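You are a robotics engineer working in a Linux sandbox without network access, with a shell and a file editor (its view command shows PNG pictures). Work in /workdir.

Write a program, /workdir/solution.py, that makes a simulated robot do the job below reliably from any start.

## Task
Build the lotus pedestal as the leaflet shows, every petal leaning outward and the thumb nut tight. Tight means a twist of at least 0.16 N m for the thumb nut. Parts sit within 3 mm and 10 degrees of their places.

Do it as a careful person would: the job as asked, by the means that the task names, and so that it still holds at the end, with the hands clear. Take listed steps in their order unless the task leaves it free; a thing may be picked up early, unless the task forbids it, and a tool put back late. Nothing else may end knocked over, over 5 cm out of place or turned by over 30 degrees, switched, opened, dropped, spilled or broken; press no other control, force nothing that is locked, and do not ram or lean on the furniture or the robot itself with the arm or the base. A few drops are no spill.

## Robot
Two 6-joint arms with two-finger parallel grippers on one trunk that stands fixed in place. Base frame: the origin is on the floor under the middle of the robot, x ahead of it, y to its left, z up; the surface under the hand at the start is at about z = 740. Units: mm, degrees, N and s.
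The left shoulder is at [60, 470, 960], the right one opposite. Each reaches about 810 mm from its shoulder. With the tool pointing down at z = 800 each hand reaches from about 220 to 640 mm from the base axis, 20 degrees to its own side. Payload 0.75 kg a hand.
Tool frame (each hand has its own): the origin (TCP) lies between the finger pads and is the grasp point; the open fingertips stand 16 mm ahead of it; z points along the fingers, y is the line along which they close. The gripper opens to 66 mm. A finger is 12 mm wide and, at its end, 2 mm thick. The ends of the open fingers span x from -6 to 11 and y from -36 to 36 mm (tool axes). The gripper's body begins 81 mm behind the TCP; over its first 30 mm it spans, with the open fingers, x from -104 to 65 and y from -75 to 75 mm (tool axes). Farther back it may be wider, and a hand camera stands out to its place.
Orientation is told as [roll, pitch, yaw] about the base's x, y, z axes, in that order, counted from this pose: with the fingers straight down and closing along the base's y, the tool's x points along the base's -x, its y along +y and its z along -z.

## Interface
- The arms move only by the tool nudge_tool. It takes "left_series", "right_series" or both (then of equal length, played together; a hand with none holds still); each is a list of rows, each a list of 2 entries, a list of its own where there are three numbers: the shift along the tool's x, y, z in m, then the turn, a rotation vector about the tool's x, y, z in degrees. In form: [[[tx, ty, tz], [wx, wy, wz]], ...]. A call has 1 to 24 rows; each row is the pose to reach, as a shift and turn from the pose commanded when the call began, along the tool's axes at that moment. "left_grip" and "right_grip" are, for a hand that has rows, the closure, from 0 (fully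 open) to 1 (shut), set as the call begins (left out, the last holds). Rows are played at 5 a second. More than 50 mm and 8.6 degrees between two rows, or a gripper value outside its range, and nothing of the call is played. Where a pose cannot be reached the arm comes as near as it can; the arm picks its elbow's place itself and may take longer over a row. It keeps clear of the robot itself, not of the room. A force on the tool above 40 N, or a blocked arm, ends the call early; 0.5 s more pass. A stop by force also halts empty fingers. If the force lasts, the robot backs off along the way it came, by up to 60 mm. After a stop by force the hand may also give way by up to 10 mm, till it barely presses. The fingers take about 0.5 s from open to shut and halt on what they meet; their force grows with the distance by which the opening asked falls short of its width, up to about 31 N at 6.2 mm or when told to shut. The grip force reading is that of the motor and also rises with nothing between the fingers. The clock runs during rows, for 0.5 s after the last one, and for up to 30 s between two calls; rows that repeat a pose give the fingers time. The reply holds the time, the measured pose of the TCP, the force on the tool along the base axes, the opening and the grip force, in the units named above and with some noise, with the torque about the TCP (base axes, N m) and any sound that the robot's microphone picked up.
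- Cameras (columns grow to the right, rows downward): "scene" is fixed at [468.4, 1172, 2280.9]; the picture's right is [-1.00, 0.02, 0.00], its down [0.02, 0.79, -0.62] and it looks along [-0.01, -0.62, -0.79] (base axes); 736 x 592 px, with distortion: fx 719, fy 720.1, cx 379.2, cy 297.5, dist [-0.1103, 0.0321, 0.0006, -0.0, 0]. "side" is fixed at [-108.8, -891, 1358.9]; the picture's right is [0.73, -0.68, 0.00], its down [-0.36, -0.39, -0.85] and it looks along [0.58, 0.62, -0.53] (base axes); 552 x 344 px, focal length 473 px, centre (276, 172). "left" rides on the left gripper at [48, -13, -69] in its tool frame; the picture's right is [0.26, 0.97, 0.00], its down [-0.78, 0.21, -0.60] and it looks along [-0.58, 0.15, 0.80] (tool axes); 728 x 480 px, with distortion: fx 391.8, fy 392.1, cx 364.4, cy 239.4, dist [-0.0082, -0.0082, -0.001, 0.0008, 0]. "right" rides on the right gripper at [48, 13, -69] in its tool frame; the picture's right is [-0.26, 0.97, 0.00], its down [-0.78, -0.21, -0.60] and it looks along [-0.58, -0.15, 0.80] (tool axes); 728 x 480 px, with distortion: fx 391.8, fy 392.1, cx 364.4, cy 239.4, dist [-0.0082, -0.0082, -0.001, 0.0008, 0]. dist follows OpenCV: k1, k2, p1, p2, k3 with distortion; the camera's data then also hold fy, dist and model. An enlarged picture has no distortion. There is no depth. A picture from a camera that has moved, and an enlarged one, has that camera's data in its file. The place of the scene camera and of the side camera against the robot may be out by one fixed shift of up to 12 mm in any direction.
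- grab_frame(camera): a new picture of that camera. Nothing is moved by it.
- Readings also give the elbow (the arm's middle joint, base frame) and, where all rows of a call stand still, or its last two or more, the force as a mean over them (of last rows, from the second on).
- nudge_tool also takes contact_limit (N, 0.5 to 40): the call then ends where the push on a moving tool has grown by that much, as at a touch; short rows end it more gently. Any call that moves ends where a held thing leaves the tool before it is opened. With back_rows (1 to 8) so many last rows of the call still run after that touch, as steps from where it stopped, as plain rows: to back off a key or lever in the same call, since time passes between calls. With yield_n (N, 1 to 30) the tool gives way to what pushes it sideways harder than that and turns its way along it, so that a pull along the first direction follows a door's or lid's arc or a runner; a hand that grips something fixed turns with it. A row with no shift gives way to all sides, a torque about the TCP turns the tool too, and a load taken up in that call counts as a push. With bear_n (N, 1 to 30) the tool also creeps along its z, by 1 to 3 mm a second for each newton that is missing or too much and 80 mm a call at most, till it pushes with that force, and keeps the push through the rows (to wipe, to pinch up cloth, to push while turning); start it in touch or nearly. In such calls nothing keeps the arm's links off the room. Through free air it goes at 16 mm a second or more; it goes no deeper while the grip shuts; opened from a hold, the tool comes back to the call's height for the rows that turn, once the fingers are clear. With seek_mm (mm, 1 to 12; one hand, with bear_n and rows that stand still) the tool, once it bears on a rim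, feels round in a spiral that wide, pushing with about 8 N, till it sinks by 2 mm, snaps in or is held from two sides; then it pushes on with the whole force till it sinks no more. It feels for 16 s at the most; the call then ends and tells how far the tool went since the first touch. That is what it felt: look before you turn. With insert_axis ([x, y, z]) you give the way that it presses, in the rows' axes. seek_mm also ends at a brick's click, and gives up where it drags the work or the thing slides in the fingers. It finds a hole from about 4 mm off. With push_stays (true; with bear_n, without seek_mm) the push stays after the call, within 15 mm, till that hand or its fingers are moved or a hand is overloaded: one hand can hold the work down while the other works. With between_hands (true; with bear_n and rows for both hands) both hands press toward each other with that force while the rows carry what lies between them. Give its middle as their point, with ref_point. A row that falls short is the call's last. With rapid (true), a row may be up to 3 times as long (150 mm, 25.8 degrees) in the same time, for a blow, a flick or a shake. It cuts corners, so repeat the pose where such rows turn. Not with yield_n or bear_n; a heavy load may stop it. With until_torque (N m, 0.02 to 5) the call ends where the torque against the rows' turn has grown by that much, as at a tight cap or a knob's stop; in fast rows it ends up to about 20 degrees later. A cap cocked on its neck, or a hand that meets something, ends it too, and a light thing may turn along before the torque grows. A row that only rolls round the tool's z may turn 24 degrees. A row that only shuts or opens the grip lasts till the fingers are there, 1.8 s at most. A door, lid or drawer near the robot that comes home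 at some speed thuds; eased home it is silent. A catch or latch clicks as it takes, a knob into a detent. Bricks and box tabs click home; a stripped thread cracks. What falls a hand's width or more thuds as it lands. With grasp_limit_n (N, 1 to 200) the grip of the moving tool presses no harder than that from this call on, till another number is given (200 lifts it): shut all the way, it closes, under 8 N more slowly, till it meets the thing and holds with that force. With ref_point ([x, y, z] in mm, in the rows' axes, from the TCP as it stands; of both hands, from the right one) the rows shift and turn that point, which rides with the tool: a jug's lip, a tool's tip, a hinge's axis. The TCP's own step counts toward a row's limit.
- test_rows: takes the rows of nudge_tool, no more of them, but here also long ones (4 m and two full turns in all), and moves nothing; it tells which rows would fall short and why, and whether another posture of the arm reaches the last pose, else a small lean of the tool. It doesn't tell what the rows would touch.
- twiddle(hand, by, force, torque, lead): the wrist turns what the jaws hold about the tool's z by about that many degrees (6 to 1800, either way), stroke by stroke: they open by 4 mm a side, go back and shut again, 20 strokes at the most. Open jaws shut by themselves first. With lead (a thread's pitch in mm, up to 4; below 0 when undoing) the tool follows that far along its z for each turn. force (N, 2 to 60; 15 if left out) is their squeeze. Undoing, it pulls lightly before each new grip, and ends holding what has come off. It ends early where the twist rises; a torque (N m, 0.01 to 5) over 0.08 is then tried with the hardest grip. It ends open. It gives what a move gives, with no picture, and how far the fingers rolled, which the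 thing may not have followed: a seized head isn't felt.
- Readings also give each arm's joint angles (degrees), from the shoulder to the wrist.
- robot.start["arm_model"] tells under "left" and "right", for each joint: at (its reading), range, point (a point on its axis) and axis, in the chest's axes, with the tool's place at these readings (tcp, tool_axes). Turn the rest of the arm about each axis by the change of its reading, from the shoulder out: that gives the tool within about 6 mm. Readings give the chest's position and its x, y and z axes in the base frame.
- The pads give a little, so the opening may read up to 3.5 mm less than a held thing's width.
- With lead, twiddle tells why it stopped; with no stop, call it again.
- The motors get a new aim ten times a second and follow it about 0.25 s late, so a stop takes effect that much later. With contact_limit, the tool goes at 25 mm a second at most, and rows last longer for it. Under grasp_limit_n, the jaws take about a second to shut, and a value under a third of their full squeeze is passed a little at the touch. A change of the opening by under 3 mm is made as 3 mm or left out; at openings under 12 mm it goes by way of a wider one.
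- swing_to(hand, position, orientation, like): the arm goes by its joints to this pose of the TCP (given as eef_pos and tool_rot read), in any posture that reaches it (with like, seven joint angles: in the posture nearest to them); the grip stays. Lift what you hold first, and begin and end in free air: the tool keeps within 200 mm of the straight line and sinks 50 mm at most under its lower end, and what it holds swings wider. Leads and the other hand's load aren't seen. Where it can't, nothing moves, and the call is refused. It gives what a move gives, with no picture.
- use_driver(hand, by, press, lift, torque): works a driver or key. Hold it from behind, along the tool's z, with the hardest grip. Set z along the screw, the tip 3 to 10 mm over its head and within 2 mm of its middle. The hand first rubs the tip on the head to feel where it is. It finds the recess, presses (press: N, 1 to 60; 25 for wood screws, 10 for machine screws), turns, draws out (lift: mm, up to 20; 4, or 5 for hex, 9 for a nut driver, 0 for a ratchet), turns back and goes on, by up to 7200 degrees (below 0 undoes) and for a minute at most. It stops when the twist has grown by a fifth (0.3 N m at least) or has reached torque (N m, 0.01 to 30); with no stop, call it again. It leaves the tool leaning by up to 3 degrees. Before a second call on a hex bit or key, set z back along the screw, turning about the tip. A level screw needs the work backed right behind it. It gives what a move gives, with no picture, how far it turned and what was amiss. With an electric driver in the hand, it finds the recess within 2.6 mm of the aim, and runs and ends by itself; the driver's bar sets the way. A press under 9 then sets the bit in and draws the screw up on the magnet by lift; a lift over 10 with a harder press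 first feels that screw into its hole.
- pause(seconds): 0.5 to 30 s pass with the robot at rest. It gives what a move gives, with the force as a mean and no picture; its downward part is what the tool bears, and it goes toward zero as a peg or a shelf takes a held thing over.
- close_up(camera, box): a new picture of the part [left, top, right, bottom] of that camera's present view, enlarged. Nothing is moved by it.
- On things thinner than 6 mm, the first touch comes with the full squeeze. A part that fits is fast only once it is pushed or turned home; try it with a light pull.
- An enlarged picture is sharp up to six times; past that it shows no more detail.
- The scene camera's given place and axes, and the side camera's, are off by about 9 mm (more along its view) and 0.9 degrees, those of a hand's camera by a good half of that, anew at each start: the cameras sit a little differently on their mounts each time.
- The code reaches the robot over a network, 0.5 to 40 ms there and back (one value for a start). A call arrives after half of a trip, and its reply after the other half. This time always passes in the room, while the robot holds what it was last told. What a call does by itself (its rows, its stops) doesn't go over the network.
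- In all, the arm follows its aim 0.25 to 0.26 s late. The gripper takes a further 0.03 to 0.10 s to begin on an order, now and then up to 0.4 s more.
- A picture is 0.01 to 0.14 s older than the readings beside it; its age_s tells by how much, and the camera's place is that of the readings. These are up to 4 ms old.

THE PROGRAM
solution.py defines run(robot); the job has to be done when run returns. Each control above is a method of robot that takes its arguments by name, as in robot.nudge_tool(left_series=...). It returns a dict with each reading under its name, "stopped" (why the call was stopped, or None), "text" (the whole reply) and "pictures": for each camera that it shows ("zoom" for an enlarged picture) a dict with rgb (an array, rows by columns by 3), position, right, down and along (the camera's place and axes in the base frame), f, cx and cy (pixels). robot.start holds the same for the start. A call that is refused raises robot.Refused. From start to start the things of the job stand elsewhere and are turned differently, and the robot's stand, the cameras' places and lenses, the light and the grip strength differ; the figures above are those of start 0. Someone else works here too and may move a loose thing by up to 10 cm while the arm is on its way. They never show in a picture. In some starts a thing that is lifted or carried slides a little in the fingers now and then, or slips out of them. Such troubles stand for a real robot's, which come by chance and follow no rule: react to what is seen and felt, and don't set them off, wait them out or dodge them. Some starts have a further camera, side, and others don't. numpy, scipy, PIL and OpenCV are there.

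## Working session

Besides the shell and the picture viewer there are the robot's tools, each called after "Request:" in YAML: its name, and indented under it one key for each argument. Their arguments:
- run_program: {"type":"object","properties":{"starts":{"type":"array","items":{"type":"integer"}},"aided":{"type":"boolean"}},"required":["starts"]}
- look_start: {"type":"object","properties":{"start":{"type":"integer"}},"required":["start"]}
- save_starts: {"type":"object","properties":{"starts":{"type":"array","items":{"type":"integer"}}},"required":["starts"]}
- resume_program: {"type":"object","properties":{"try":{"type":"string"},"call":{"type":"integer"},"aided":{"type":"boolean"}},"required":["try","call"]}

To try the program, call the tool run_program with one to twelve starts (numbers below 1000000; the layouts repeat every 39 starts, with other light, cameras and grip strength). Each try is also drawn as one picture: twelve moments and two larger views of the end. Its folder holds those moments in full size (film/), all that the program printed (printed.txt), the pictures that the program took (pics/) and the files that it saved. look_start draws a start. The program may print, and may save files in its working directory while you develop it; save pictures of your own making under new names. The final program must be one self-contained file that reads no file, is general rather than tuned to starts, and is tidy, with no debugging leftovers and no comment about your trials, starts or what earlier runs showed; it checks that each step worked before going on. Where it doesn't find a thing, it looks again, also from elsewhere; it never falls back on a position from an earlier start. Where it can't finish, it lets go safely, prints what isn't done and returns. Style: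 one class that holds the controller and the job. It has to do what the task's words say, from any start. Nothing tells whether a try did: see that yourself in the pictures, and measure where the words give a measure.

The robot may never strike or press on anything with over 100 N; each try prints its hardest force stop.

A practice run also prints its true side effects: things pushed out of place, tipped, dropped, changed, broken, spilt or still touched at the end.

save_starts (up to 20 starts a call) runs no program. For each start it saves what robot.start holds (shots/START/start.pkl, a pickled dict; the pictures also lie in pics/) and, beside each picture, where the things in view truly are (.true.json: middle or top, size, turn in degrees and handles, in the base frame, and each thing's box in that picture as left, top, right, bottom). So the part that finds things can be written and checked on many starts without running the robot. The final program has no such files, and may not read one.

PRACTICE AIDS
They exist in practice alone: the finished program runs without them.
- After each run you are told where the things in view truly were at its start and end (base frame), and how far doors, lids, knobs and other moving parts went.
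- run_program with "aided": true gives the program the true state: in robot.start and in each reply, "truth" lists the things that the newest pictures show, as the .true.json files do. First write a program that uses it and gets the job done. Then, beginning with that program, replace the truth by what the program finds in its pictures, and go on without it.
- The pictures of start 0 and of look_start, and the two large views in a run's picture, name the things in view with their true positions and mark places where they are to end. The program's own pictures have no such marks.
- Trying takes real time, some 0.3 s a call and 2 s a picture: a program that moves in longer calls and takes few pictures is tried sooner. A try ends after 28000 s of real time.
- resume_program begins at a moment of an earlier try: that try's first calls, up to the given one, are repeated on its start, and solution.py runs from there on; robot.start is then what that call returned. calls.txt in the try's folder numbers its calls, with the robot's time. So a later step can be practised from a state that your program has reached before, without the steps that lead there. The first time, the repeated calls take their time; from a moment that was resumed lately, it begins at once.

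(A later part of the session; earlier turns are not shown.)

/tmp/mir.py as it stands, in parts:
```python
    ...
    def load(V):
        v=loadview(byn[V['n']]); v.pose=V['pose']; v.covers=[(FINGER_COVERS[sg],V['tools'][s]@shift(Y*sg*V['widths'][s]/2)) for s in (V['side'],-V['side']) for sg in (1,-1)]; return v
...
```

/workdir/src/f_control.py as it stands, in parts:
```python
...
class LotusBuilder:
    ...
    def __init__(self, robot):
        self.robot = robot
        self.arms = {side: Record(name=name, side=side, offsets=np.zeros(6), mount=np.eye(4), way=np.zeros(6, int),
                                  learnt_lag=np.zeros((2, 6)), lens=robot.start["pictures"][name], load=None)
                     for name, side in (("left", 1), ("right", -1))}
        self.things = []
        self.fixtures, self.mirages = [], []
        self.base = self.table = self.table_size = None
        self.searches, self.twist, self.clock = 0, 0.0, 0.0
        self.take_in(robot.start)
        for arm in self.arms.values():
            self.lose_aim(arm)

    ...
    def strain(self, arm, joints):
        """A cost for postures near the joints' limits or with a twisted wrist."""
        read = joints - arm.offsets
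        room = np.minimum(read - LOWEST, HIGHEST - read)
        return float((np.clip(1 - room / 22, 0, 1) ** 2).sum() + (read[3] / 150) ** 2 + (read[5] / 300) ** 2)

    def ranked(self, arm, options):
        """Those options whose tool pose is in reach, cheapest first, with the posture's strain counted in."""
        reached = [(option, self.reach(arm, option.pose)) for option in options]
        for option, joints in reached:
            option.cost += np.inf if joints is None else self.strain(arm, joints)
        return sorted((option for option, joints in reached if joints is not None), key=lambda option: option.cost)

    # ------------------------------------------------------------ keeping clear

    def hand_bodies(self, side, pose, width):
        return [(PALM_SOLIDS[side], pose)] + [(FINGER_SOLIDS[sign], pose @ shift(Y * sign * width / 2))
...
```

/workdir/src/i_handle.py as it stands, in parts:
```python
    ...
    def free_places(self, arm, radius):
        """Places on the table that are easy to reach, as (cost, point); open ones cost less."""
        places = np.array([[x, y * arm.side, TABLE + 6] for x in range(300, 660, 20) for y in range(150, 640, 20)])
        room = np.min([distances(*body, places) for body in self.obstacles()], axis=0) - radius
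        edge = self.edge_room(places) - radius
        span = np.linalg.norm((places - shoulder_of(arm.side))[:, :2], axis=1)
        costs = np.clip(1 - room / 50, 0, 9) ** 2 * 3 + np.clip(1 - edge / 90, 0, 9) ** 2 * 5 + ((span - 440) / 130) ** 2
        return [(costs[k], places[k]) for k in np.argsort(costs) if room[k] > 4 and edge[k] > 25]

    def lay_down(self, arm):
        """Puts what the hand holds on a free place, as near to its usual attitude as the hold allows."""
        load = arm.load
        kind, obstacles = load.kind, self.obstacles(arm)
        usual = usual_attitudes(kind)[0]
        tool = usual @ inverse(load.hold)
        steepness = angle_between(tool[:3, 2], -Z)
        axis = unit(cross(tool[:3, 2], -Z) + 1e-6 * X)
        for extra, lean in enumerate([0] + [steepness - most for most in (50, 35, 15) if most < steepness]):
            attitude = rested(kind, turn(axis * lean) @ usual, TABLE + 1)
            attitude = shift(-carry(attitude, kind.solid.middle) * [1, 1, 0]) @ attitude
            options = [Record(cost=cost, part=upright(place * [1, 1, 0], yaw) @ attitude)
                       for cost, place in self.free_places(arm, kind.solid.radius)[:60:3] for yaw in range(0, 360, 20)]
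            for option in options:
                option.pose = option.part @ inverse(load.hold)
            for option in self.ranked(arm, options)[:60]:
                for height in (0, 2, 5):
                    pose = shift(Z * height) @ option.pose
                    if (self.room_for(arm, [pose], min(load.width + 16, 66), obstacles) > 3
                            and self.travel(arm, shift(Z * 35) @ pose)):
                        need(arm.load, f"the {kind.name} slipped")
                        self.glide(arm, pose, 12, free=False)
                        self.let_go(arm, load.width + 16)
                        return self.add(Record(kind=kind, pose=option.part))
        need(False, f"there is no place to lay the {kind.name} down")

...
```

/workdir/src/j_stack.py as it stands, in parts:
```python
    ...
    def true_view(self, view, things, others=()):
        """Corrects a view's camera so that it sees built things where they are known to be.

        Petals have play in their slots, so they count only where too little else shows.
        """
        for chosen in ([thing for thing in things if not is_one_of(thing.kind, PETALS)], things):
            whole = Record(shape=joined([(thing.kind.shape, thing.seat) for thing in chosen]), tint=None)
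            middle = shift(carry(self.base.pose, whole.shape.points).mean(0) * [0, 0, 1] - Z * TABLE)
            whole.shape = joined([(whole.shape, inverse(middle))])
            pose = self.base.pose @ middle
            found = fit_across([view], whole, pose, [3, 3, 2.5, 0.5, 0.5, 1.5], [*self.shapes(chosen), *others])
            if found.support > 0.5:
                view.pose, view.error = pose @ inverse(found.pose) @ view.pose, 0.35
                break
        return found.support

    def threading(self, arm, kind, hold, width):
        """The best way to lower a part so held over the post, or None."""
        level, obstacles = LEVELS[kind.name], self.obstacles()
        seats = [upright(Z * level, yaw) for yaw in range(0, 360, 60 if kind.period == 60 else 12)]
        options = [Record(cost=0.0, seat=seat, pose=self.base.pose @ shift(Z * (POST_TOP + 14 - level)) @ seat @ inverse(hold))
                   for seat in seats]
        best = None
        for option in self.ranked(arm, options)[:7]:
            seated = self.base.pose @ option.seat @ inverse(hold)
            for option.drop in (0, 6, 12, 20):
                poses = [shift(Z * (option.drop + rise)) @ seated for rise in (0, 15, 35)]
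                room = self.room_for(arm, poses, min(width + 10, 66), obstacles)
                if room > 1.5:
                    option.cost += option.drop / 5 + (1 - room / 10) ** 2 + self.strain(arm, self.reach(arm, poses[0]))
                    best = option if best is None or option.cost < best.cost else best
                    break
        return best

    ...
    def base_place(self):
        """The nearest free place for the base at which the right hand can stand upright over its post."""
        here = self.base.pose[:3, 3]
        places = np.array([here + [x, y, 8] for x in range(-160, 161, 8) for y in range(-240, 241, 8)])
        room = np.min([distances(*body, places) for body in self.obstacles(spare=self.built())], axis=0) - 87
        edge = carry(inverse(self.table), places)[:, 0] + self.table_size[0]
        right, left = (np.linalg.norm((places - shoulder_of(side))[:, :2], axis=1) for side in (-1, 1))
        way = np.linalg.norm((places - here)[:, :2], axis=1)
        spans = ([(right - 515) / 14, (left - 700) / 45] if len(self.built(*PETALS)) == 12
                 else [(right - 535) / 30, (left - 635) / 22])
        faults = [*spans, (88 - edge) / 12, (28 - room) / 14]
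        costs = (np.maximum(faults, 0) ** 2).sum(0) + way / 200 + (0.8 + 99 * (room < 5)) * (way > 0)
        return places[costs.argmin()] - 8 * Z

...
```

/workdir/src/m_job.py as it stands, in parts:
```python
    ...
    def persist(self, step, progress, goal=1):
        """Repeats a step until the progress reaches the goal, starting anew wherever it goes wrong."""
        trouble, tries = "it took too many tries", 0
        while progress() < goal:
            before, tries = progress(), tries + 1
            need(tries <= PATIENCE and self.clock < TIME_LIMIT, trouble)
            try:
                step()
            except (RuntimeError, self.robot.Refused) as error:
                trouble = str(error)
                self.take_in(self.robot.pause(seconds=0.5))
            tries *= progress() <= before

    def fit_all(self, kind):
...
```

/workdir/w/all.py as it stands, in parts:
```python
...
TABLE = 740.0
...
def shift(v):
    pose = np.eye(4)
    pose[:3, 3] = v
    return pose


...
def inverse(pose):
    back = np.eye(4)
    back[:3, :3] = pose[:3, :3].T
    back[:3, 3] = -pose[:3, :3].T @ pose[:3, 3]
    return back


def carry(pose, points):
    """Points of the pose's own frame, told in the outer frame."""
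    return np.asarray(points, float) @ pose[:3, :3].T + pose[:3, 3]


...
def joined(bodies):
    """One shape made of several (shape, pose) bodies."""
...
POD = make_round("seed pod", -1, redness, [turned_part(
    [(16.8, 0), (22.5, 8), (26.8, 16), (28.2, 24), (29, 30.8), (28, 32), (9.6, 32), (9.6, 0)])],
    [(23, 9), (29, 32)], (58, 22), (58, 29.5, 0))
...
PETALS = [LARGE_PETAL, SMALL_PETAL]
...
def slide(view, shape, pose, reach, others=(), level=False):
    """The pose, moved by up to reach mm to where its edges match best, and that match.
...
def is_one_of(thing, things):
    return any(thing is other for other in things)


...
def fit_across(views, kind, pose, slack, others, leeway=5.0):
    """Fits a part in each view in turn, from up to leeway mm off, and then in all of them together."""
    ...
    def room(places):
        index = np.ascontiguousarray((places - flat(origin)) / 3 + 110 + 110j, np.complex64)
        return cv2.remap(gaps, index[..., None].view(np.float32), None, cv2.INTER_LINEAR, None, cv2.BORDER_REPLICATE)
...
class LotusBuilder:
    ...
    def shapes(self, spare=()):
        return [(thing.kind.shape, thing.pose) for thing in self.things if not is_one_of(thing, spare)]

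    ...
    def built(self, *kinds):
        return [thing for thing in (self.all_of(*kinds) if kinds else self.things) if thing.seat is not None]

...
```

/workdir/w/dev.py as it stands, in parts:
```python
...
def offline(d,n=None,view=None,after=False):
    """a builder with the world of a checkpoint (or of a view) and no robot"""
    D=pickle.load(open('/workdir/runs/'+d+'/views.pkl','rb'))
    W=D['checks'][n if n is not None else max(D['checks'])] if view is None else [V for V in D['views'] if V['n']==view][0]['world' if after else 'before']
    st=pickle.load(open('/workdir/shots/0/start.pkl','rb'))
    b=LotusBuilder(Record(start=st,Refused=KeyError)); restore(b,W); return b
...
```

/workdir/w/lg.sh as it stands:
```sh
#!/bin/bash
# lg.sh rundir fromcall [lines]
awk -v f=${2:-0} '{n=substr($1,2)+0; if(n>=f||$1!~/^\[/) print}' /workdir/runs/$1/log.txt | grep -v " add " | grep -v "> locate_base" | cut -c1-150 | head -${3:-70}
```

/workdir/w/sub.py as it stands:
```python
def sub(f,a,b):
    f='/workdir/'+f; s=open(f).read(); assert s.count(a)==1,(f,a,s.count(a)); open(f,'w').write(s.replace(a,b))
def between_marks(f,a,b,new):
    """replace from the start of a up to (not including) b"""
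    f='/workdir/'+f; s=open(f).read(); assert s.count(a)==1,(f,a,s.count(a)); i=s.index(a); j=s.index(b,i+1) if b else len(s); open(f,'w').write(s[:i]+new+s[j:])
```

View /tmp/m.png

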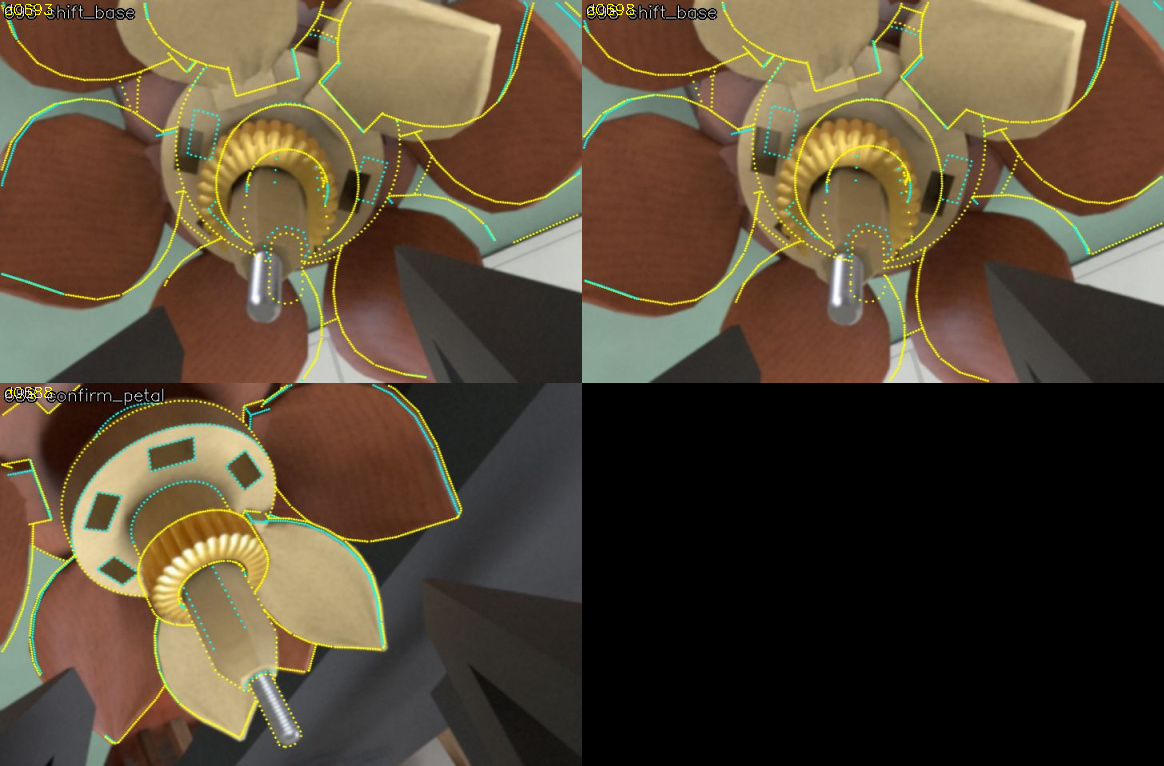

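```bash
cd /workdir && cat src/h_find.py && cat src/k_petal.py
```

```text
    # ------------------------------------------------------------ finding things
    # A thing's seat is its pose on the base once it is built in, and None until then.

    def shapes(self, spare=()):
        return [(thing.kind.shape, thing.pose) for thing in self.things if not is_one_of(thing, spare)]

    def all_of(self, *kinds):
        return [thing for thing in self.things if is_one_of(thing.kind, kinds)]

    def built(self, *kinds):
        return [thing for thing in (self.all_of(*kinds) if kinds else self.things) if thing.seat is not None]

    def missing(self, kinds):
        held = [arm.load.kind for arm in self.arms.values() if arm.load]
        return [kind for kind in kinds if len(self.all_of(kind)) + is_one_of(kind, held) < kind.count]

    def forget(self, thing):
        self.things = [other for other in self.things if other is not thing]

    def add(self, found, seat=None):
        if found:
            self.things.append(Record(kind=found.kind, pose=found.pose, seat=seat, failures=0))
        return found and self.things[-1]

    def possible(self, found):
        """Whether a thing could lie so: on something, not inside another, and not where it twice proved a mirage."""
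        body = found.kind.solid, found.pose
        known = [(thing.kind.solid, thing.pose) for thing in self.things] + self.fixtures[:1]
        return (-7 < min(self.clearance([body], []), *(gap_between(body, other, 9) for other in known)) < 8
                and all(norm(middle_of(found) - middle_of(other)) > 12 for other in self.things)
                and sum(kind is found.kind and norm(middle_of(found) - place) < 8 for kind, place in self.mirages) < 2)

    def views_of(self, point, views, most=3):
        """Those views that show a point, the ones that have it nearest to their free middle first."""
        leaflets = [(LEAFLET.shape, thing.pose) for thing in self.all_of(LEAFLET)]
        clear = [view for view in views if inside(view, project(view, point), 15)
                 and not hidden(view, point[None], view.covers + leaflets)[0]]
        return sorted(clear, key=lambda view: norm(project(view, point) - view.size * [0.5, 0.3]))[:most]

    def unexplained(self, view):
        """How densely a view shows unknown things on the table about each place, at a quarter of its size."""
        pixels = np.dstack(np.meshgrid(np.arange(0, view.size[0], 4), np.arange(0, view.size[1], 4)))
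        colours, points = view.smooth[::4, ::4], on_level(view, pixels, TABLE)
        local = carry(inverse(self.table), points)
        odd = (local[..., 0] > 4 - self.table_size[0]) & (np.abs(local[..., 1]) < self.table_size[1] / 2 - 12)
        odd &= (local[..., 0] < -4) & (not_green(colours) > 0.5) | (local[..., 0] < 40) & (redness(colours) > 0.9)
        odd &= np.linalg.norm(points - view.pose[:3, 3], axis=2) < 2.2 * (view.pose[2, 3] - TABLE)
        racks = self.all_of(*RACKS)
        odd[odd] = ~hidden(view, points[odd], view.covers + self.shapes(racks))
        pale = odd & (colours[..., 0] < 1.6 * colours[..., 1])
        odd[pale] = ~hidden(view, points[pale], [(rack.kind.shape, rack.pose) for rack in racks])
        scale = view.f / norm(on_level(view, view.middle, TABLE) - view.pose[:3, 3]) / 4
        return cv2.GaussianBlur(odd.astype(np.float32), (0, 0), max(7 * scale, 0.5)), scale

    def explain(self, views, least):
        """Seeks missing parts wherever a view is at least that dense with the unknown."""
        for view in views:
            tried = []
            while len(tried) < 14 and self.missing(LOOSE):
                density, scale = self.unexplained(view)
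                for place in tried:
                    cv2.circle(density, place, int(22 * scale), 0, -1)
                _, most, _, place = cv2.minMaxLoc(density)
                if most < least:
                    break
                tried.append(place)
                pixel = np.array(place) * 4.0
                colours = cv2.getRectSubPix(view.smooth, (int(60 * scale) + 1,) * 2, tuple(pixel))
                likely = [kind for kind in self.missing(LOOSE) if kind.tint(colours).mean() > 0.12]
                seeing = self.views_of(on_level(view, pixel, TABLE + 8), views)
                if likely and (is_one_of(view, seeing[:2]) or least < 0.5):
                    more = [other for other in seeing if other is not view][:2]
                    self.add(identify([view, *more], pixel, likely, self.shapes(), self.possible))

    def cover_map(self, views):
        """Cells on the table, and for each: 1 if the views show it covered, -1 if bare, 0 if they don't show it.

        What is known to stand there, racks aside, counts as hiding a cell.
        """
        steps = [np.arange(4, size - 4, CELL) for size in self.table_size]
        cells = np.dstack(np.meshgrid(steps[0] - self.table_size[0], steps[1] - self.table_size[1] / 2, 8, indexing="ij"))
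        cells = carry(self.table, cells)
        screens, sums, counts = self.shapes(self.all_of(*RACKS)), 0.0, 0
        for view in views:
            pixels = project(view, cells)
            seen = inside(view, pixels) & (np.linalg.norm(cells - view.pose[:3, 3], axis=2) < 2.2 * (view.pose[2, 3] - TABLE))
            seen[seen] = ~hidden(view, on_level(view, pixels[seen], TABLE - 1), view.covers + screens)
            green = greenness(cv2.remap(view.smooth, pixels.astype(np.float32), None, cv2.INTER_LINEAR))
            sums, counts = sums + seen * (1 - 2 * green), counts + seen
        return cells, sums / np.maximum(counts, 1)

    def track_racks(self, views):
        """Finds each rack where it covers most of what isn't bare, and fits it there; tells whether one has moved."""
        cells, cover = self.cover_map(views)
        strayed = False
        for kind in RACKS:
            rack = next(iter(self.all_of(kind)), None)
            room = cover.copy()
            for thing in self.all_of(LEAFLET, *[other for other in RACKS if other is not kind]):
                room[distances(thing.kind.solid, thing.pose, cells.reshape(-1, 3)).reshape(room.shape) < 4] = -1
            last = upright([*rack.pose[:2, 3], TABLE], bearing(rack.pose[:2, 0])) if rack else self.table
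            yaw, turns = bearing((inverse(self.table) @ last)[:2, 0]), sorted(range(-81, 82, 3), key=abs)
            way = np.linalg.norm((cells - last[:3, 3])[..., :2], axis=2) * bool(rack)
            areas = np.array([cv2.filter2D(room + 1, -1, footprint(kind.size, yaw + by), borderType=cv2.BORDER_CONSTANT)
                              - np.prod(kind.size) - 15 * (way + abs(by)) for by in turns])
            best = np.unravel_index(areas.argmax(), areas.shape)
            stays = rack and areas[best] - areas[0].flat[way.argmin()] < 1500
            pose = last if stays else upright([*cells[best[1:]][:2], TABLE], bearing(last[:2, 0]) + turns[best[0]])
            seeing = sorted(views, key=lambda view: -edge_points(view, kind.shape, pose).share)[:3]
            found = fit_across(seeing, kind, pose, ON_A_LEVEL, self.shapes([rack]), 5 if stays else 12)
            fitted, covered = found.support > 0.6 and found.share > 0.25, areas[best] > 0.4 * np.prod(kind.size)
            gone = rack and not stays and (way[best[1:]] > 25 or abs(turns[best[0]]) > 9)
            if rack and (fitted or gone and covered):
                rack.pose = found.pose if fitted else pose
            elif covered and not rack:
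                self.add(found if fitted else Record(kind=kind, pose=pose))
            strayed |= bool(gone)
        return strayed

    def search_racks(self, views, standing):
        """Petals on a rack have nearly its colour, so they are sought by their edges alone."""
        for rack in self.all_of(*RACKS):
            for kind, slot in [(kind, slot) for kind in PETALS for slot in rack.kind.slots] if standing else ():
                pose = rack.pose @ slot @ turn(Y * 4)
                seeing = self.views_of(carry(pose, kind.solid.middle), views)
                taken = any(norm(thing.pose[:3, 3] - pose[:3, 3]) < 12 for thing in self.all_of(*PETALS))
                if seeing and self.missing([kind]) and not taken:
                    found = fit_across(seeing, kind, pose, [2, 2, 1.5, 3, 3, 3], self.shapes())
                    self.add(found.support > 0.62 and found.share > 0.35 and found)
            seeing = [] if standing else self.views_of(middle_of(rack), views)
            for first, view in enumerate(seeing):
                while self.missing(LOOSE) and self.add(identify(
                        seeing[first:] + seeing[:first], project(view, middle_of(rack)), self.missing(LOOSE),
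                        self.shapes(), self.possible, TABLE + rack.kind.height, reach=100)):
                    pass

    def discover(self, views):
        """Finds the things in the views that aren't known yet, the big ones first."""
        self.search_racks(views, standing=True)
        for least in (0.995, 0.55, 0.28):
            self.explain(views, least)
        self.search_racks(views, standing=False)

    def review(self, views, point, radius):
        """Checks the loose things around a point against fresh views, and finds those that have moved."""
        doubtful = []
        for thing in self.all_of(*LOOSE):
            seeing = self.views_of(middle_of(thing), views)
            if seeing and thing.seat is None and norm(middle_of(thing) - point) < radius + thing.kind.solid.radius:
                found = fit_across(seeing, thing.kind, thing.pose, slack_of(thing), self.shapes([thing]))
                if found.support > 0.72 and found.share > 0.3:
                    thing.pose = found.pose
                elif found.share > 0.45:
                    doubtful.append((thing, found))
                    self.forget(thing)
        known = list(self.things)
        self.discover(views)
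        for thing, found in doubtful:
            new = [other for other in self.all_of(thing.kind) if not is_one_of(other, known)
                   and norm(middle_of(other) - middle_of(thing)) < 25]
            if new:
                new[0].failures = thing.failures
            elif self.missing([thing.kind]) and found.support > 0.55:
                self.things.append(thing)

    def map_room(self, views):
        """Finds the table's top, the wall behind it and the leaflet."""
        (along, across), yaw = outline_of_table(views)
        self.table = upright(about_z(yaw) @ [along[1], across.mean(), TABLE], yaw)
        self.table_size = along[1] - along[0], across[1] - across[0]
        self.fixtures = [(WALL_SOLID, self.table), (PLATFORM_SOLID, np.eye(4))]
        guess = self.table @ shift(X * -200)
        guesses = [(LEAFLET, guess @ turn(Z * angle), ON_A_LEVEL) for angle in range(-9, 10, 3)]
        near = sorted(views, key=lambda view: -edge_points(view, LEAFLET.shape, guess).length)[:4]
        found = [best_match(near[k:] + near[:k], guesses, 70, self.shapes(), tried=2) for k in range(len(near))]
        self.add(max(found, key=lambda match: match.support if match else 0))

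    def survey(self, arm, swerve=0.0):
        """Pictures that cover the arm's half of the table; swerve shifts them all a little."""
        self.park(self.other(arm))
        views = []
        for x, y, rise, roll in ((580, 130, 88, -30), (580, 580, 88, -30), (380, 570, 88, 170), (480, 480, 88, 150),
                                 (630, 380, 70, -150), (330, 330, 88, 150), (280, 180, 88, 150)):
            target = np.array([x + swerve, (y - swerve) * arm.side, TABLE])
            poses = (self.looking_pose(arm, target, self.azimuth_of(arm, target), rise - less, 380 - abs(swerve),
                                       roll * arm.side, 150) for less in (0, 7, 14, 22, 30))
            if any(self.travel(arm, pose, width=None if arm.load else 66) for pose in poses):
                views.append(self.look(arm))
        return views

    def look_over(self):
        """Checks all that lies on the table, from new places each time."""
        self.searches += 1
        views = [view for arm in self.arms.values() for view in self.survey(arm, 45 * np.sin(2.4 * self.searches))]
        self.track_racks(views)
        self.review(views, self.base.pose[:3, 3], 1000)

    def search_for(self, kind):
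        self.look_over()
        need(len(self.all_of(kind)) > len(self.built(kind)), f"no {kind.name} is to be seen")

    # ------------------------------------------------------------ petals

    def petal_seats(self, kind):
        """The seats on the base of the slots that are still free."""
        seats = [self.built(kind.ring)[0].seat @ slot for slot in kind.ring.slots]
        return [seat for seat in seats if all(norm((seat - petal.seat)[:3, 3]) > 12 for petal in self.built(kind))]

    def slotting(self, arm, kind, hold, most=2.6):
        """The best free slot for a petal so held, or None if that costs more than most."""
        options = []
        for seat in self.petal_seats(kind):
            aside = wrap(bearing((self.base.pose @ seat)[:2, 0]) - self.azimuth_of(arm, self.base.pose[:3, 3]))
            options.append(Record(cost=(aside / 45) ** 2 + aside * arm.side / -60, seat=seat,
                                  pose=shift(Z * 34) @ self.base.pose @ seat @ inverse(hold)))
        obstacles = self.obstacles()
        return next((option for option in self.ranked(arm, options) if option.cost < most
                     and self.room_for(arm, [shift(-Z * 34) @ option.pose], 20, obstacles) > 0), None)

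    def face_slot_to(self, arm, kind):
        """Turns the base, if need be, until a free slot faces the arm."""
        for _ in range(3):
            if self.slotting(arm, kind, face_hold(kind, 0, 0)) and self.slotting(arm, kind, face_hold(kind, 0, 180)):
                return
            toward = self.azimuth_of(arm, self.base_place())
            asides = np.array([wrap(bearing((self.base.pose @ seat)[:2, 0]) - toward) for seat in self.petal_seats(kind)])
            yaws = np.arange(-150, 151, 5)
            worth = [np.clip(1.6 - (wrap(asides + yaw) / 40) ** 2, 0, 1.2).sum() - abs(yaw) / 400 for yaw in yaws]
            self.arrange_base(yaws[np.argmax(worth)])
        need(False, "no slot can be brought within reach")

    def receiving(self, arm, kind, hold, width, least):
        """The final grasps by which the other hand can take a part that the arm holds so, with that gap between them."""
        holding, releasing = (self.hand_bodies(arm.side, inverse(hold), min(opening, 66)) for opening in (width, width + 12))
        clear = []
        for grasp in final_grasps(kind):
            grasp.opening = min(grasp.width + 2 * grasp.spare, 66)
            coming = [body for back in (0, 30) for body in
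                      self.hand_bodies(-arm.side, inverse(grasp.hold) @ shift(-Z * back), grasp.opening)]
            gap = self.clearance(coming, holding, 12, table=False)
            gap = self.clearance(self.hand_bodies(-arm.side, inverse(grasp.hold), grasp.width), releasing, gap, table=False)
            if gap > least:
                grasp.cost += (1 - gap / 12) ** 2 + max(3.5 - gap, 0) / 2
                clear.append(grasp)
        return clear

    def plan_passing(self, arm, thing, grasps):
        """The best of these grasps of a thing, with the ease of handing it over counted in; or None."""
        by_style = {}
        for grasp in self.clear_grasps(arm, thing, grasps, 600):
            if by_style.setdefault(grasp.style, grasp) is grasp and not grasp.final:
                takings = self.receiving(arm, thing.kind, grasp.hold, grasp.width, 3.5)
                grasp.cost += min((taking.cost for taking in takings), default=2.5)
            if len(by_style) == 12:
                break
        return min(by_style.values(), key=lambda grasp: grasp.cost, default=None)

    def plan_petal_grasp(self, arm, thing):
        """By its faces if the petal stands free; else by its rims or from the side."""
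        kind = thing.kind
        grasps = [grasp for grasp in islice(self.clear_grasps(arm, thing, face_grasps(kind)), 4) if grasp.room > 1.5]
        if grasps:
            return min(grasps, key=lambda grasp: grasp.cost)
        return self.plan_passing(arm, thing, rim_grasps(kind, (thing.pose @ kind.blade)[2, 0] > 0.3)
                                 + face_grasps(kind, (36, -36, 55, -55, 80, -80)))

    def meetings(self, arm):
        """Yields poses at which the arm may hold its load out, each with the grasp by which the other hand takes it."""
        load, taker, obstacles = arm.load, self.other(arm), self.obstacles()
        grasps = sorted(self.receiving(arm, load.kind, load.hold, load.width, 1.2), key=lambda grasp: grasp.cost)
        if is_one_of(load.kind, PETALS):
            grasps = [grasp for grasp in grasps if self.slotting(taker, load.kind, grasp.hold, 4.5)] or grasps[:2]
        front = carry(self.table, [-self.table_size[0], 0, 0])[0]
        places = [[front + x, self.base.pose[1, 3] + y * arm.side, z]
                  for x in (80, 140) for y, z in ((130, 990), (40, 1040), (170, 930))]
        options, offered = [], []
        for place, grasp, (aside, rise, roll) in product(places, grasps[:6], np.ndindex(5, 4, 8)):
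            pointing = heading(self.azimuth_of(taker, place) + 130 + 25 * aside, -5 - 20 * rise)
            pose = frame(place, pointing, Z) @ turn(Z * 45 * roll)
            giving = self.reach(arm, pose @ grasp.hold @ inverse(load.hold))
            if giving is not None:
                cost = self.strain(arm, giving) + (place[2] - 930) / 400 + np.abs(giving - self.joints(arm)).max() / 400
                options.append(Record(cost=cost + grasp.cost, place=place, pose=pose, grasp=grasp, giving=giving))
        for option in self.ranked(taker, options)[:150]:
            poses = [option.pose @ shift(-Z * back) for back in (0, 30, 62)]
            offer = tool_of(arm.side, option.giving)
            forearm = self.arm_bodies(arm, option.giving)[3:4]
            if (option.place not in offered and self.room_for(arm, [offer, offer @ shift(-Z * 55)], 66, obstacles, 20) >= 20
                    and self.room_for(taker, poses, option.grasp.opening, obstacles + forearm, 20) >= 20):
                offered.append(option.place)
                yield offer, option.grasp

    def hand_over(self, arm):
        """Passes a part to the other hand, which takes it in a final grasp; each try at another place."""
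        load, taker, kind = arm.load, self.other(arm), arm.load.kind
        meetings = list(islice(self.meetings(arm), load.tries))
        if not meetings:
            return self.lay_down(arm)
        offer, grasp = meetings[-1]
        need(self.bring(arm, offer), "no way to the other hand")
        need(arm.load, f"the {kind.name} slipped")
        need(self.travel(taker, self.tool(arm) @ load.hold @ inverse(grasp.hold) @ shift(-Z * 62), width=grasp.opening),
             "no way to the other hand")
        view = self.look(arm, corners_of(kind, self.tool(arm) @ load.hold))
        need(self.measure_load(arm, [view], [2, 2, 2, 4, 4, 4]) > 0.5, f"the {kind.name} isn't seen in the jaws")
        pose = self.tool(arm) @ load.hold @ inverse(grasp.hold)
        need(self.glide(taker, pose @ shift(-Z * 45)) and self.settle(taker, pose @ shift(-Z * 45), tolerance=3) < 4
             and self.glide(taker, pose, 14), "the hands don't meet")
        self.settle(taker, pose, tolerance=1.0, tries=2)
        if not grasp.least < self.grip(taker, 0) < grasp.width + 3:
            self.let_go(taker, grasp.opening)
            need(False, f"the other hand missed the {kind.name}")
        taker.load = Record(kind=kind, hold=grasp.hold, width=taker.width, final=True, tries=0)
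        self.let_go(arm, load.width + 12)
        need(taker.load, f"the {kind.name} slipped")
        self.grip(arm, 66)
        self.measure_load(taker, [self.look(arm, corners_of(kind, self.tool(taker) @ grasp.hold))], [3, 3, 3, 7, 7, 7])

    def insert(self, arm):
        """Sets the petal that the arm holds by its faces into a slot, while the other hand watches."""
        load, watcher, kind = arm.load, self.other(arm), arm.load.kind
        self.locate_base(watcher, self.watch(watcher))
        if not self.slotting(arm, kind, load.hold, 4.5):
            self.face_slot_to(arm, kind)
        way = self.slotting(arm, kind, load.hold, 4.5)
        if way is None:
            return self.lay_down(arm)
        need(self.bring(arm, way.pose), "no way to the slot")
        need(arm.load, f"the {kind.name} slipped")
        self.glide(arm, shift(-Z * 13) @ way.pose)
        hover = self.tool(arm) @ load.hold
        points = np.vstack([carry(self.base.pose @ way.seat, rectangle(6.5, 11, 0.5)),
                            carry(hover, np.vstack([rectangle(7, 14, -TENON), rectangle(9, 19, 2)]))])
        shown = np.vstack([corners_of(kind, hover), corners_of(kind.ring, self.built(kind.ring)[0].pose)])
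        seat = self.sight_slot(need(self.side_views(watcher, points, shown), "can't get a look at the slot"), arm, way.seat)
        seated = self.base.pose @ seat @ inverse(load.hold)
        offset = self.peck(arm, shift(Z * TENON) @ seated, -Z * TENON, 3.8)
        short = TENON if offset is None else self.lower(arm, shift(offset) @ seated, 5, (1.5, 2.5))
        need(arm.load, f"the {kind.name} slipped")
        if short > 4.5 or self.stands_on_ring(watcher, arm, seat):
            self.glide(arm, shift(Z * 30) @ seated, 10, free=False)
            need(False, f"the {kind.name} missed its slot")
        self.let_go(arm, load.width + 16)
        self.confirm_petal(watcher, kind, seat)

    def stands_on_ring(self, watcher, arm, seat):
        """Whether the watching hand plainly sees that the petal slid up in the jaws rather than into its slot."""
        kind, pose = arm.load.kind, self.base.pose @ seat
        view = self.look(watcher, np.vstack([corners_of(kind, pose), corners_of(kind.ring, self.built(kind.ring)[0].pose)]))
        self.true_view(view, self.built(BASE, kind.ring, *PETALS), [(kind.shape, pose)])
        sunk = self.petal_in([view], kind, seat)
        raised = fit_across([view], kind, shift(Z * TENON) @ pose, [2, 2, 1.5, 6, 6, 6], self.shapes())
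        if raised.support < max(sunk.support + 0.15, 0.62) or raised.pose[2, 3] - pose[2, 3] < 6:
            return False
        arm.load.hold = inverse(self.tool(arm)) @ raised.pose
        return True

    def peck(self, arm, entry, tip, depth):
        """Dips the held part's tip at a mouth and round about it; the offset at which it sank that deep, or None.

        With the tool at entry, the tip is in the mouth. Each dip makes up for how far the earlier ones strayed.
        """
        tip, lead = carry(arm.load.hold, tip), np.zeros(3)
        goals = [(entry @ arm.load.hold)[:3, :2] @ step
                 for step in ((0, 0), (1.5, 0), (-1.5, 0), (0, 2), (0, -2), (3, 0), (-3, 0))]
        for count in range(11):
            offset = goals[0] + lead
            above = shift(offset + Z * 3.5) @ entry
            self.glide(arm, above, 8, free=False)
            self.settle(arm, above, tip, 1.5 if count else 0.9, 2)
            self.glide(arm, shift(-Z * (depth + 6.2)) @ above, 4, free=False)
            need(arm.load, "a part slipped from the jaws")
            landed = carry(self.tool(arm), tip) - carry(entry, tip)
            if -landed[2] > depth:
                return offset
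            stray = (landed - goals[0]) * [1, 1, 0]
            lead = np.clip(lead - 0.6 * stray, -4, 4)
            if norm(stray) < 1.2:
                goals.append(goals.pop(0))
        return None

    def sight_slot(self, views, arm, seat):
        """Measures the ring's turn on the post, and the held petal against it; the slot's seat as it is seen."""
        load = arm.load
        ring, held = self.built(load.kind.ring)[0], [(load.kind.shape, self.tool(arm) @ load.hold)]
        seen = [self.true_view(view, self.built(), held) for view in views]
        need(max(seen) > 0.5, "the base isn't where it was")
        found = fit_across(views, ring.kind, ring.pose, [0.4, 0.4, 0.4, 0.3, 0.3, 2.5], self.shapes([ring]) + held, 3)
        play = turn(Z * wrap(bearing(found.pose[:2, 0]) - bearing(ring.pose[:2, 0])))
        for thing in self.built(ring.kind, load.kind):
            thing.seat = play @ thing.seat
        self.put_base(self.base.pose)
        for view in views:
            self.true_view(view, self.built(BASE, ring.kind, load.kind), held)
        present = self.petal_in(views, load.kind, play @ seat, held)
        if present.support > 0.6 and present.share > 0.25:
            self.count_in(present, play @ seat)
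            self.draw_back(arm, [Z * 30])
            need(False, "the slot is taken")
        need(self.measure_load(arm, views, [3, 3, 3, 5, 5, 5]) > 0.5, f"the {load.kind.name} isn't seen in the jaws")
        return play @ seat

    def petal_in(self, views, kind, seat, others=()):
        """How a petal down in this slot fits the views, whatever its colour there."""
        plain = Record(shape=kind.shape, tint=None)
        found = fit_across(views, plain, self.base.pose @ seat @ turn(Y * 3), [1, 1, 2, 2, 4, 2], [*self.shapes(), *others], 3)
        found.kind, found.rise = kind, found.pose[2, 3] - (self.base.pose @ seat)[2, 3]
        return found

    def count_in(self, found, seat):
        self.add(found, seat @ turn(Y * turn_of(inverse(self.base.pose @ seat) @ found.pose)[1]))
        self.put_base(self.base.pose)

    def confirm_petal(self, watcher, kind, seat):
        """Takes a petal for built in, if the watching hand or a new count finds it down in its slot."""
        pose, before = self.base.pose @ seat, len(self.built(kind))
        view = self.look(watcher, corners_of(kind, pose), 35)
        self.true_view(view, self.built(), [(kind.shape, pose)])
        found = self.petal_in([view], kind, seat)
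        if found.support > 0.55 and found.rise < 2.5:
            return self.count_in(found, seat)
        self.count_petals()
        need(len(self.built(kind)) > before, f"the {kind.name} isn't down in its slot")

    def count_petals(self):
        """Looks at the rings from two sides, and puts right which slots hold a petal."""
        views = []
        for arm in self.arms.values():
            views.append(self.locate_base(arm, self.watch(arm)))
            self.true_view(views[-1], self.built())
        for kind in [kind for kind in PETALS if self.built(kind.ring)]:
            for petal in self.built(kind):
                self.forget(petal)
                fits = [self.petal_in([view], kind, petal.seat @ turn(Y * -3)) for view in views]
                if max(found.share for found in fits) < 0.4 or max(found.support for found in fits) > 0.4:
                    self.things.append(petal)
            for seat in self.petal_seats(kind):
                found = self.petal_in(views, kind, seat)
                if found.support > 0.62 and found.share > 0.3 and found.rise < 3.5:
                    self.count_in(found, seat)
```

```bash
cd /workdir && cat > /tmp/e1.py <<'E'
exec(open('/workdir/w/sub.py').read())
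between_marks('src/j_stack.py','''        Petals have play in their slots, so they count only where too little else shows.''','''    def threading(''','''        Petals have play in their slots, so they count only where too little else shows.
        """
        rigid = [thing for thing in things if not is_one_of(thing.kind, PETALS)]
        for chosen, reach in ((rigid, 0), (things, 0), (rigid, 10)):
            whole = Record(shape=joined([(thing.kind.shape, thing.seat) for thing in chosen]), tint=None)
            middle = shift(carry(self.base.pose, whole.shape.points).mean(0) * [0, 0, 1] - Z * TABLE)
            whole.shape = joined([(whole.shape, inverse(middle))])
            pose, screens = self.base.pose @ middle, [*self.shapes(chosen), *others]
            guess = slide(view, whole.shape, pose, reach, screens)[0] if reach else pose
            found = fit_across([view], whole, guess, [3, 3, 2.5, 0.5, 0.5, 1.5], screens)
            if found.support > 0.5:
                view.pose, view.error = pose @ inverse(found.pose) @ view.pose, 0.35
                break
        return found.support

''')
sub('src/j_stack.py','''if len(self.built(*PETALS)) == 12
''','''if len(self.built(*PETALS)) == 12 or self.built(POD)
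''')
sub('src/f_control.py','''        self.searches, self.twist, self.clock = 0, 0.0, 0.0
''','''        self.searches, self.setbacks, self.twist, self.clock = 0, 0, 0.0, 0.0
        self.dice = np.random.default_rng(1)
''')
sub('src/f_control.py','''        """Those options whose tool pose is in reach, cheapest first, with the posture's strain counted in."""
        reached = [(option, self.reach(arm, option.pose)) for option in options]
        for option, joints in reached:
            option.cost += np.inf if joints is None else self.strain(arm, joints)
''','''        """Those options whose tool pose is in reach, cheapest first, with the posture's strain counted in.

        After several setbacks in a row, chance has a say too, so that the same thing isn't tried over and over.
        """
        reached = [(option, self.reach(arm, option.pose)) for option in options]
        whim = np.clip(0.4 * (self.setbacks - 2), 0, 2)
        for option, joints in reached:
            option.cost += np.inf if joints is None else self.strain(arm, joints) + whim * self.dice.random()
''')
sub('src/m_job.py','''            try:
                step()
            except (RuntimeError, self.robot.Refused) as error:
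                trouble = str(error)
''','''            try:
                step()
                self.setbacks = 0
            except (RuntimeError, self.robot.Refused) as error:
                trouble, self.setbacks = str(error), self.setbacks + 1
''')
sub('src/i_handle.py','''        return [(costs[k], places[k]) for k in np.argsort(costs) if room[k] > 4 and edge[k] > 25]
''','''        costs += 6 * ((room < 4) | (edge < 25))
        return [(costs[k], places[k]) for k in np.argsort(costs) if room[k] > -12 and edge[k] > 5]
''')
sub('src/i_handle.py','''        for extra, lean in enumerate([0] + [steepness - most for most in (50, 35, 15) if most < steepness]):''','''        for lean in [0] + [steepness - most for most in (50, 35, 15, 0) if most < steepness]:''')
E
python3 /tmp/e1.py; cat > /tmp/l20.py <<'E'
exec(open('/workdir/w/dev.py').read())
np.set_printoptions(precision=1,suppress=True,linewidth=200)
b=offline('029_start20')
arm=[a for a in b.arms.values() if a.load][0]
print(arm.name,arm.load.kind.name,arm.load.hold,arm.load.width)
P=b.free_places(arm,arm.load.kind.solid.radius); print(len(P),P[:3])
b.travel=lambda arm,pose,**k: (print('travel',pose[:3,3],pose[:3,2]),True)[1]
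b.glide=lambda *a,**k:True
b.let_go=lambda *a,**k:True
t=time.time();print(b.lay_down(arm).pose,time.time()-t)
E
python3 /tmp/l20.py
```

```text
right petal skirt [[-0.  -1.   0.   2.4]
 [ 1.  -0.  -0.  32.3]
 [ 0.   0.   1.  11.8]
 [ 0.   0.   0.   1. ]] 47.0
14 [(np.float64(8.916280256990719), array([ 420., -510.,  746.])), (np.float64(9.282792326748211), array([ 440., -510.,  746.])), (np.float64(9.32302169300063), array([ 440., -530.,  746.]))]
travel [ 409.3 -539.6  840. ] [-0.6  0.5 -0.6]
[[   0.8    0.    -0.6  428.7]
 [   0.4   -0.8    0.5 -517.8]
 [  -0.4   -0.7   -0.6  786.8]
 [   0.     0.     0.     1. ]] 0.015645980834960938
```

```bash
cd /workdir && cat > /tmp/e2.py <<'E'
exec(open('/workdir/w/sub.py').read())
sub('src/i_handle.py','''        for lean in [0] + [steepness - most for most in (50, 35, 15, 0) if most < steepness]:''','''        leans = {max(steepness - most, 0) for most in (180, 50, 35, 15, 0)}
        for lean in sorted(leans, key=lambda lean: min(lean, 200 - lean)):''')
E
python3 /tmp/e2.py; python3 /tmp/l20.py | tail -5; cat /tmp/co.py; cat src/d_zpush.py; bash w/lg.sh 029_start23 0 3000 | grep -n "small petal" | sed -n 1,60p | cut -c1-200
```

```text
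travel [ 427.3 -541.4  818.2] [ 0. -0. -1.]
[[  -0.1    1.    -0.   420.2]
 [   1.     0.1   -0.  -509.9]
 [  -0.    -0.    -1.   771.3]
 [   0.     0.     0.     1. ]] 0.02266979217529297
exec(open('/workdir/w/dev.py').read())
from collections import Counter
b=offline('029_start23',view=777,after=True); arm=b.arms[-1]; a=b.arms[1]; a.read=b.reach(a,frame([400, 400 * a.side, 1020], -Z, heading(180 - 12 * a.side)))-a.offsets
t=min(b.all_of(SMALL_PETAL),key=lambda t:norm(middle_of(t)-[677,-293,746])); k=t.kind
print('petal',carry(t.pose@k.blade,[0,0,0]),'tipdir',bearing((t.pose@k.blade)[:2,2]),'wall',b.table[:3,3],bearing(b.table[:2,0]),'leaflet',b.all_of(LEAFLET)[0].pose[:3,3],bearing(b.all_of(LEAFLET)[0].pose[:2,0]),[r.pose[:3,3] for r in b.all_of(*RACKS)])
others=b.obstacles(arm,[t]); res=[]
for skew in range(-45,46,5):
  for tilt in (0,15,-15,27,-27,36,-36,43,-43,48,-48,55,-55):
    for flip in (0,180):
      for lean in (0,6,-6):
        hold=rim_hold(k,skew,tilt,flip,3.8,False); pose=t.pose@inverse(hold)@shift(TIP)@turn(X*lean)@shift(-TIP)
        j=b.reach(arm,pose)
        if j is None: continue
        g=sorted((round(gap_between(x,o,30),1),body_name(b,x),body_name(b,o)) for x in b.arm_bodies(arm,j,rim_width(k,skew)+7) for o in others)
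        res.append((g[0][0],skew,tilt,flip,lean,g[:3]))
for r in sorted(res,reverse=True)[:14]: print(r)
# ---------------------------------------------------------------- pushing things about
# Places in the plane are complex numbers here, and angles are in radians.

PUSHER = 6.0


def flat(points):
    return np.asarray(points) @ [1, 1j, 0]


def room_map(obstacles, origin, heights=(0,)):
    """A function that tells the least gap to the obstacles, at these heights over the origin, for tables of places."""
    ticks = np.arange(-110, 111) * 3.0
    cells = origin + np.stack(np.meshgrid(ticks, ticks, heights), -1).reshape(-1, 3)
    gaps = np.min([distances(*body, cells) for body in obstacles], axis=0).reshape(221, 221, -1).min(2).astype(np.float32)

    def room(places):
        index = np.ascontiguousarray((places - flat(origin)) / 3 + 110 + 110j, np.complex64)
        return cv2.remap(gaps, index[..., None].view(np.float32), None, cv2.INTER_LINEAR, None, cv2.BORDER_REPLICATE)
    return room


def give_way(middle, spin, point, normal, force, depth):
    """Where flat things end up when a force drives a point of theirs that deep along the normal."""
    lever = point - middle
    twist = (lever.conj() * force).imag / 16 ** 2
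    amount = np.maximum(depth, 0) / np.maximum(((force + 1j * lever * twist) * normal.conj()).real, 0.5)
    return middle + amount * force, spin + amount * twist


def sweeps(corners, yaw):
    """Rows of places along straight lines that run into these corners from all sides."""
    ways = np.exp(1j * np.radians(np.arange(0, 360, 15) + yaw))[:, None]
    local = (corners - corners.mean()) / ways
    asides = np.linspace(local.imag.min(1), local.imag.max(1), 13).T[..., None]
    beside = np.abs(local.imag[:, None] - asides) < PUSHER + 5
    starts = np.where(beside, local.real[:, None], 0).min(2, keepdims=True) - PUSHER - 7 + 1j * asides
    return (corners.mean() + (starts + np.arange(0, 184, 4)) * ways[..., None]).reshape(24 * 13, -1)


def pushed(thing, touched, room, tips, friction):
    """How a thing slides and turns before fingertips that pass through each row of places, and how hard it jams."""
    start, inward = flat(middle_of(thing)), np.exp(2j * np.pi * np.arange(36) / 36)[None]
    outline, bumper = (corners[(corners[:, None] * inward.conj()).real.argmin(0)][None] - start
                       for corners in (flat(corners_of(thing.kind, thing.pose)), touched))
    middle, spin = np.full((len(tips), 1), start), np.zeros((len(tips), 1))
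    ways, stages = tips[:, 1:2] - tips[:, :1], []
    slack = min(room(start + outline).min(), 0)
    for tip in tips.T[:, :, None]:
        for _ in range(3):
            turning = np.exp(1j * spin)
            depths = PUSHER + ((tip - middle - bumper * turning) * (inward * turning).conj()).real
            normal = inward[0, depths.argmin(1)][:, None] * turning
            force = normal * np.exp(1j * np.clip(np.angle(ways / normal), -friction, friction))
            middle, spin = give_way(middle, spin, tip + PUSHER * normal, normal, force, depths.min(1, keepdims=True))
            rim = middle + outline * np.exp(1j * spin)
            point = np.take_along_axis(rim, room(rim).argmin(1)[:, None], 1)
            normal = np.exp(1j * np.angle(sum(room(point + way) * way for way in (1, -1, 1j, -1j))))
            jam = slack - room(point)
            middle, spin = give_way(middle, spin, point, normal, normal, jam)
        stages.append((middle[:, 0], spin[:, 0], jam[:, 0]))
    middles, spins, jams = np.array(stages).transpose(1, 2, 0)
    return middles, spins.real, np.maximum.accumulate(jams.real, axis=1)


def ease_of_grip(thing, middles, spins, low, high, shoulder):
    """Roughly the gap that a hand has to grip a thing so moved, from maps of room for fingertips and palm."""
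    petal = is_one_of(thing.kind, PETALS)
    half = (max(thing.kind.outline[1]) if petal else thing.kind.grip[0] / 2) + 4
    ease = -np.inf
    for skew in (0, 0.5, -0.5) if petal else np.arange(6) * np.pi / 6:
        across = np.exp(1j * (np.angle(flat(thing.pose[:3, 1])) + spins + skew))
        for lean in across * np.array([0.6j, -0.6j, 0])[:, None, None]:
            gaps = [low(middles + lean * 15 + across * half * sign) for sign in (1, -1)]
            gaps += [(high(middles + lean * 85 + across * 75 * sign) - 22) / 2 for sign in (1, -1)]
            gaps += [(high(middles + lean * 200) - 45) / 3, (585 - abs(middles + lean * 200 - flat(shoulder))) / 3]
            ease = np.maximum(ease, np.minimum(np.min(gaps, axis=0), 20) - 3 * (petal and skew != 0))
    return ease


379:[503 780s] > fetch right small petal@[374.7 -447.9 746.7]
380:[503 780s]  > inspect right small petal@[374.7 -447.9 746.7]
383:[505 788s]  > take right small petal@[374.5 -447.9 746.8] {width=35.72 style=(0,0,0) cost=0.37 opening=47.72 room=10.00}
413:[543 844s]  > confirm_petal right small petal [-19.9 -11.5 137.0 0.0 0.0 -149.9]
416:[544 844s] > fetch right small petal@[310.7 -321.5 747.1]
417:[544 844s]  > inspect right small petal@[310.7 -321.5 747.1]
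420:[546 847s]  > take right small petal@[311.3 -321.7 747.1] {width=35.72 style=(0,-15,180) cost=0.47 opening=47.72 room=10.00}
451:[585 904s]  > confirm_petal right small petal [-19.9 11.5 137.0 0.0 0.0 150.1]
460:[600 928s] > fetch right small petal@[449.8 -590.8 746.8]
461:[600 928s]  > inspect right small petal@[449.8 -590.8 746.8]
464:[602 933s]  > take right small petal@[450.4 -590.4 746.9] {width=35.72 style=(0,0,0) cost=0.35 opening=47.72 room=10.00}
494:[641 989s]  > confirm_petal right small petal [-0.4 23.0 137.0 0.0 0.0 91.0]
497:[642 989s] > fetch right small petal@[607.5 -516.2 746.8]
498:[642 989s]  > inspect right small petal@[607.5 -516.2 746.8]
502:[646 1002s]  > take right small petal@[607.7 -515.7 746.9] {width=38.47 style=(30,0,180) cost=1.34 opening=50.47 room=7.60}
532:[683 1060s]  > confirm_petal right small petal [19.6 12.0 137.0 0.0 0.0 31.5]
541:[699 1088s] > fetch right small petal@[677.4 -293.7 746.8]
542:[699 1088s]  > inspect right small petal@[677.4 -293.7 746.8]
546:[702 1095s]  !! fetch RuntimeError('the small petal can be neither gripped nor pushed free')
547:[703 1098s] > fetch right small petal@[677.6 -380.3 746.7]
548:[703 1098s]  > inspect right small petal@[677.6 -380.3 746.7]
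552:[705 1100s]  > push right small petal@[678.0 -379.7 746.8] {worth=33.40 change=[-17.5 -65.2 0.0 0.0 0.0 67.4]}
555:[712 1113s] > fetch right small petal@[679.0 -424.0 746.8]
556:[712 1113s]  > inspect right small petal@[679.0 -424.0 746.8]
558:[716 1120s]   identify_afresh small petal@[679.0 -424.0 746.8] -> small petal@[684.8 -441.1 747.0]
560:[716 1120s]  > take right small petal@[684.8 -441.1 747.0] {width=38.47 style=(-30,27,0) cost=3.97 opening=50.47 room=3.73}
571:[731 1149s] > fetch right small petal@[484.0 -567.0 747.7]
572:[731 1149s]  > inspect right small petal@[484.0 -567.0 747.7]
575:[733 1151s]  > take right small petal@[484.6 -567.5 747.7] {width=35.72 style=(0,0,0) cost=0.43 opening=47.72 room=10.00}
605:[771 1204s]  > confirm_petal right small petal [20.1 -11.1 137.0 0.0 0.0 -28.8]
608:[772 1204s] > fetch right small petal@[677.8 -292.6 746.9]
609:[772 1204s]  > inspect right small petal@[677.8 -292.6 746.9]
611:[777 1220s]   identify_afresh small petal@[677.3 -292.9 746.7] -> small petal@[677.3 -292.9 746.7]
614:[777 1220s]  !! fetch RuntimeError('the small petal can be neither gripped nor pushed free')
615:[778 1225s] > fetch right small petal@[677.3 -292.9 746.7]
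616:[778 1225s]  > inspect right small petal@[677.3 -292.9 746.7]
618:[782 1233s]   identify_afresh small petal@[677.8 -292.6 746.6] -> small petal@[677.8 -292.6 746.6]
621:[782 1233s]  !! fetch RuntimeError('the small petal can be neither gripped nor pushed free')
622:[783 1237s] > fetch right small petal@[677.8 -292.6 746.6]
623:[783 1237s]  > inspect right small petal@[677.8 -292.6 746.6]
625:[787 1245s]   identify_afresh small petal@[677.7 -293.0 746.5] -> small petal@[677.7 -293.0 746.5]
628:[787 1245s]  !! fetch RuntimeError('the small petal can be neither gripped nor pushed free')
629:[788 1250s] > fetch right small petal@[677.7 -293.0 746.5]
630:[788 1250s]  > inspect right small petal@[677.7 -293.0 746.5]
632:[792 1258s]   identify_afresh small petal@[677.6 -292.6 746.7] -> small petal@[677.6 -292.6 746.7]
635:[792 1258s]  > push right small petal@[677.6 -292.6 746.7] {worth=-1.63 change=[-1.4 8.4 0.0 0.0 0.0 37.1]}
638:[798 1274s] > fetch right small petal@[670.3 -270.7 746.7]
639:[798 1274s]  > inspect right small petal@[670.3 -270.7 746.7]
641:[803 1285s]   identify_afresh small petal@[670.3 -270.7 746.7] -> small petal@[674.2 -278.2 746.8] cpu 3
644:[803 1285s]  !! fetch RuntimeError('the small petal can be neither gripped nor pushed free')
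645:[804 1292s] > fetch right small petal@[674.2 -278.2 746.8]
650:[838 1351s]  > inspect right small petal@[674.2 -279.3 747.1]
652:[843 1363s]   identify_afresh small petal@[674.2 -278.5 746.8] -> small petal@[674.2 -278.5 746.8] cpu 3
655:[843 1363s]  > push right small petal@[674.2 -278.5 746.8] {worth=-3.58 change=[-0.2 4.3 0.0 0.0 0.0 22.2]}
658:[849 1381s] > fetch right small petal@[671.6 -265.5 746.8]
659:[849 1381s]  > inspect right small petal@[671.6 -265.5 746.8]
661:[854 1392s]   identify_afresh small petal@[669.7 -278.9 749.0] -> small petal@[669.7 -278.9 749.0] cpu 3
664:[854 1392s]  > push right small petal@[669.7 -278.9 749.0] {worth=-2.68 change=[12.3 5.0 0.0 0.0 0.0 18.3]}
667:[859 1406s] > fetch right small petal@[681.7 -266.4 749.0]
668:[859 1406s]  > inspect right small petal@[681.7 -266.4 749.0]
```

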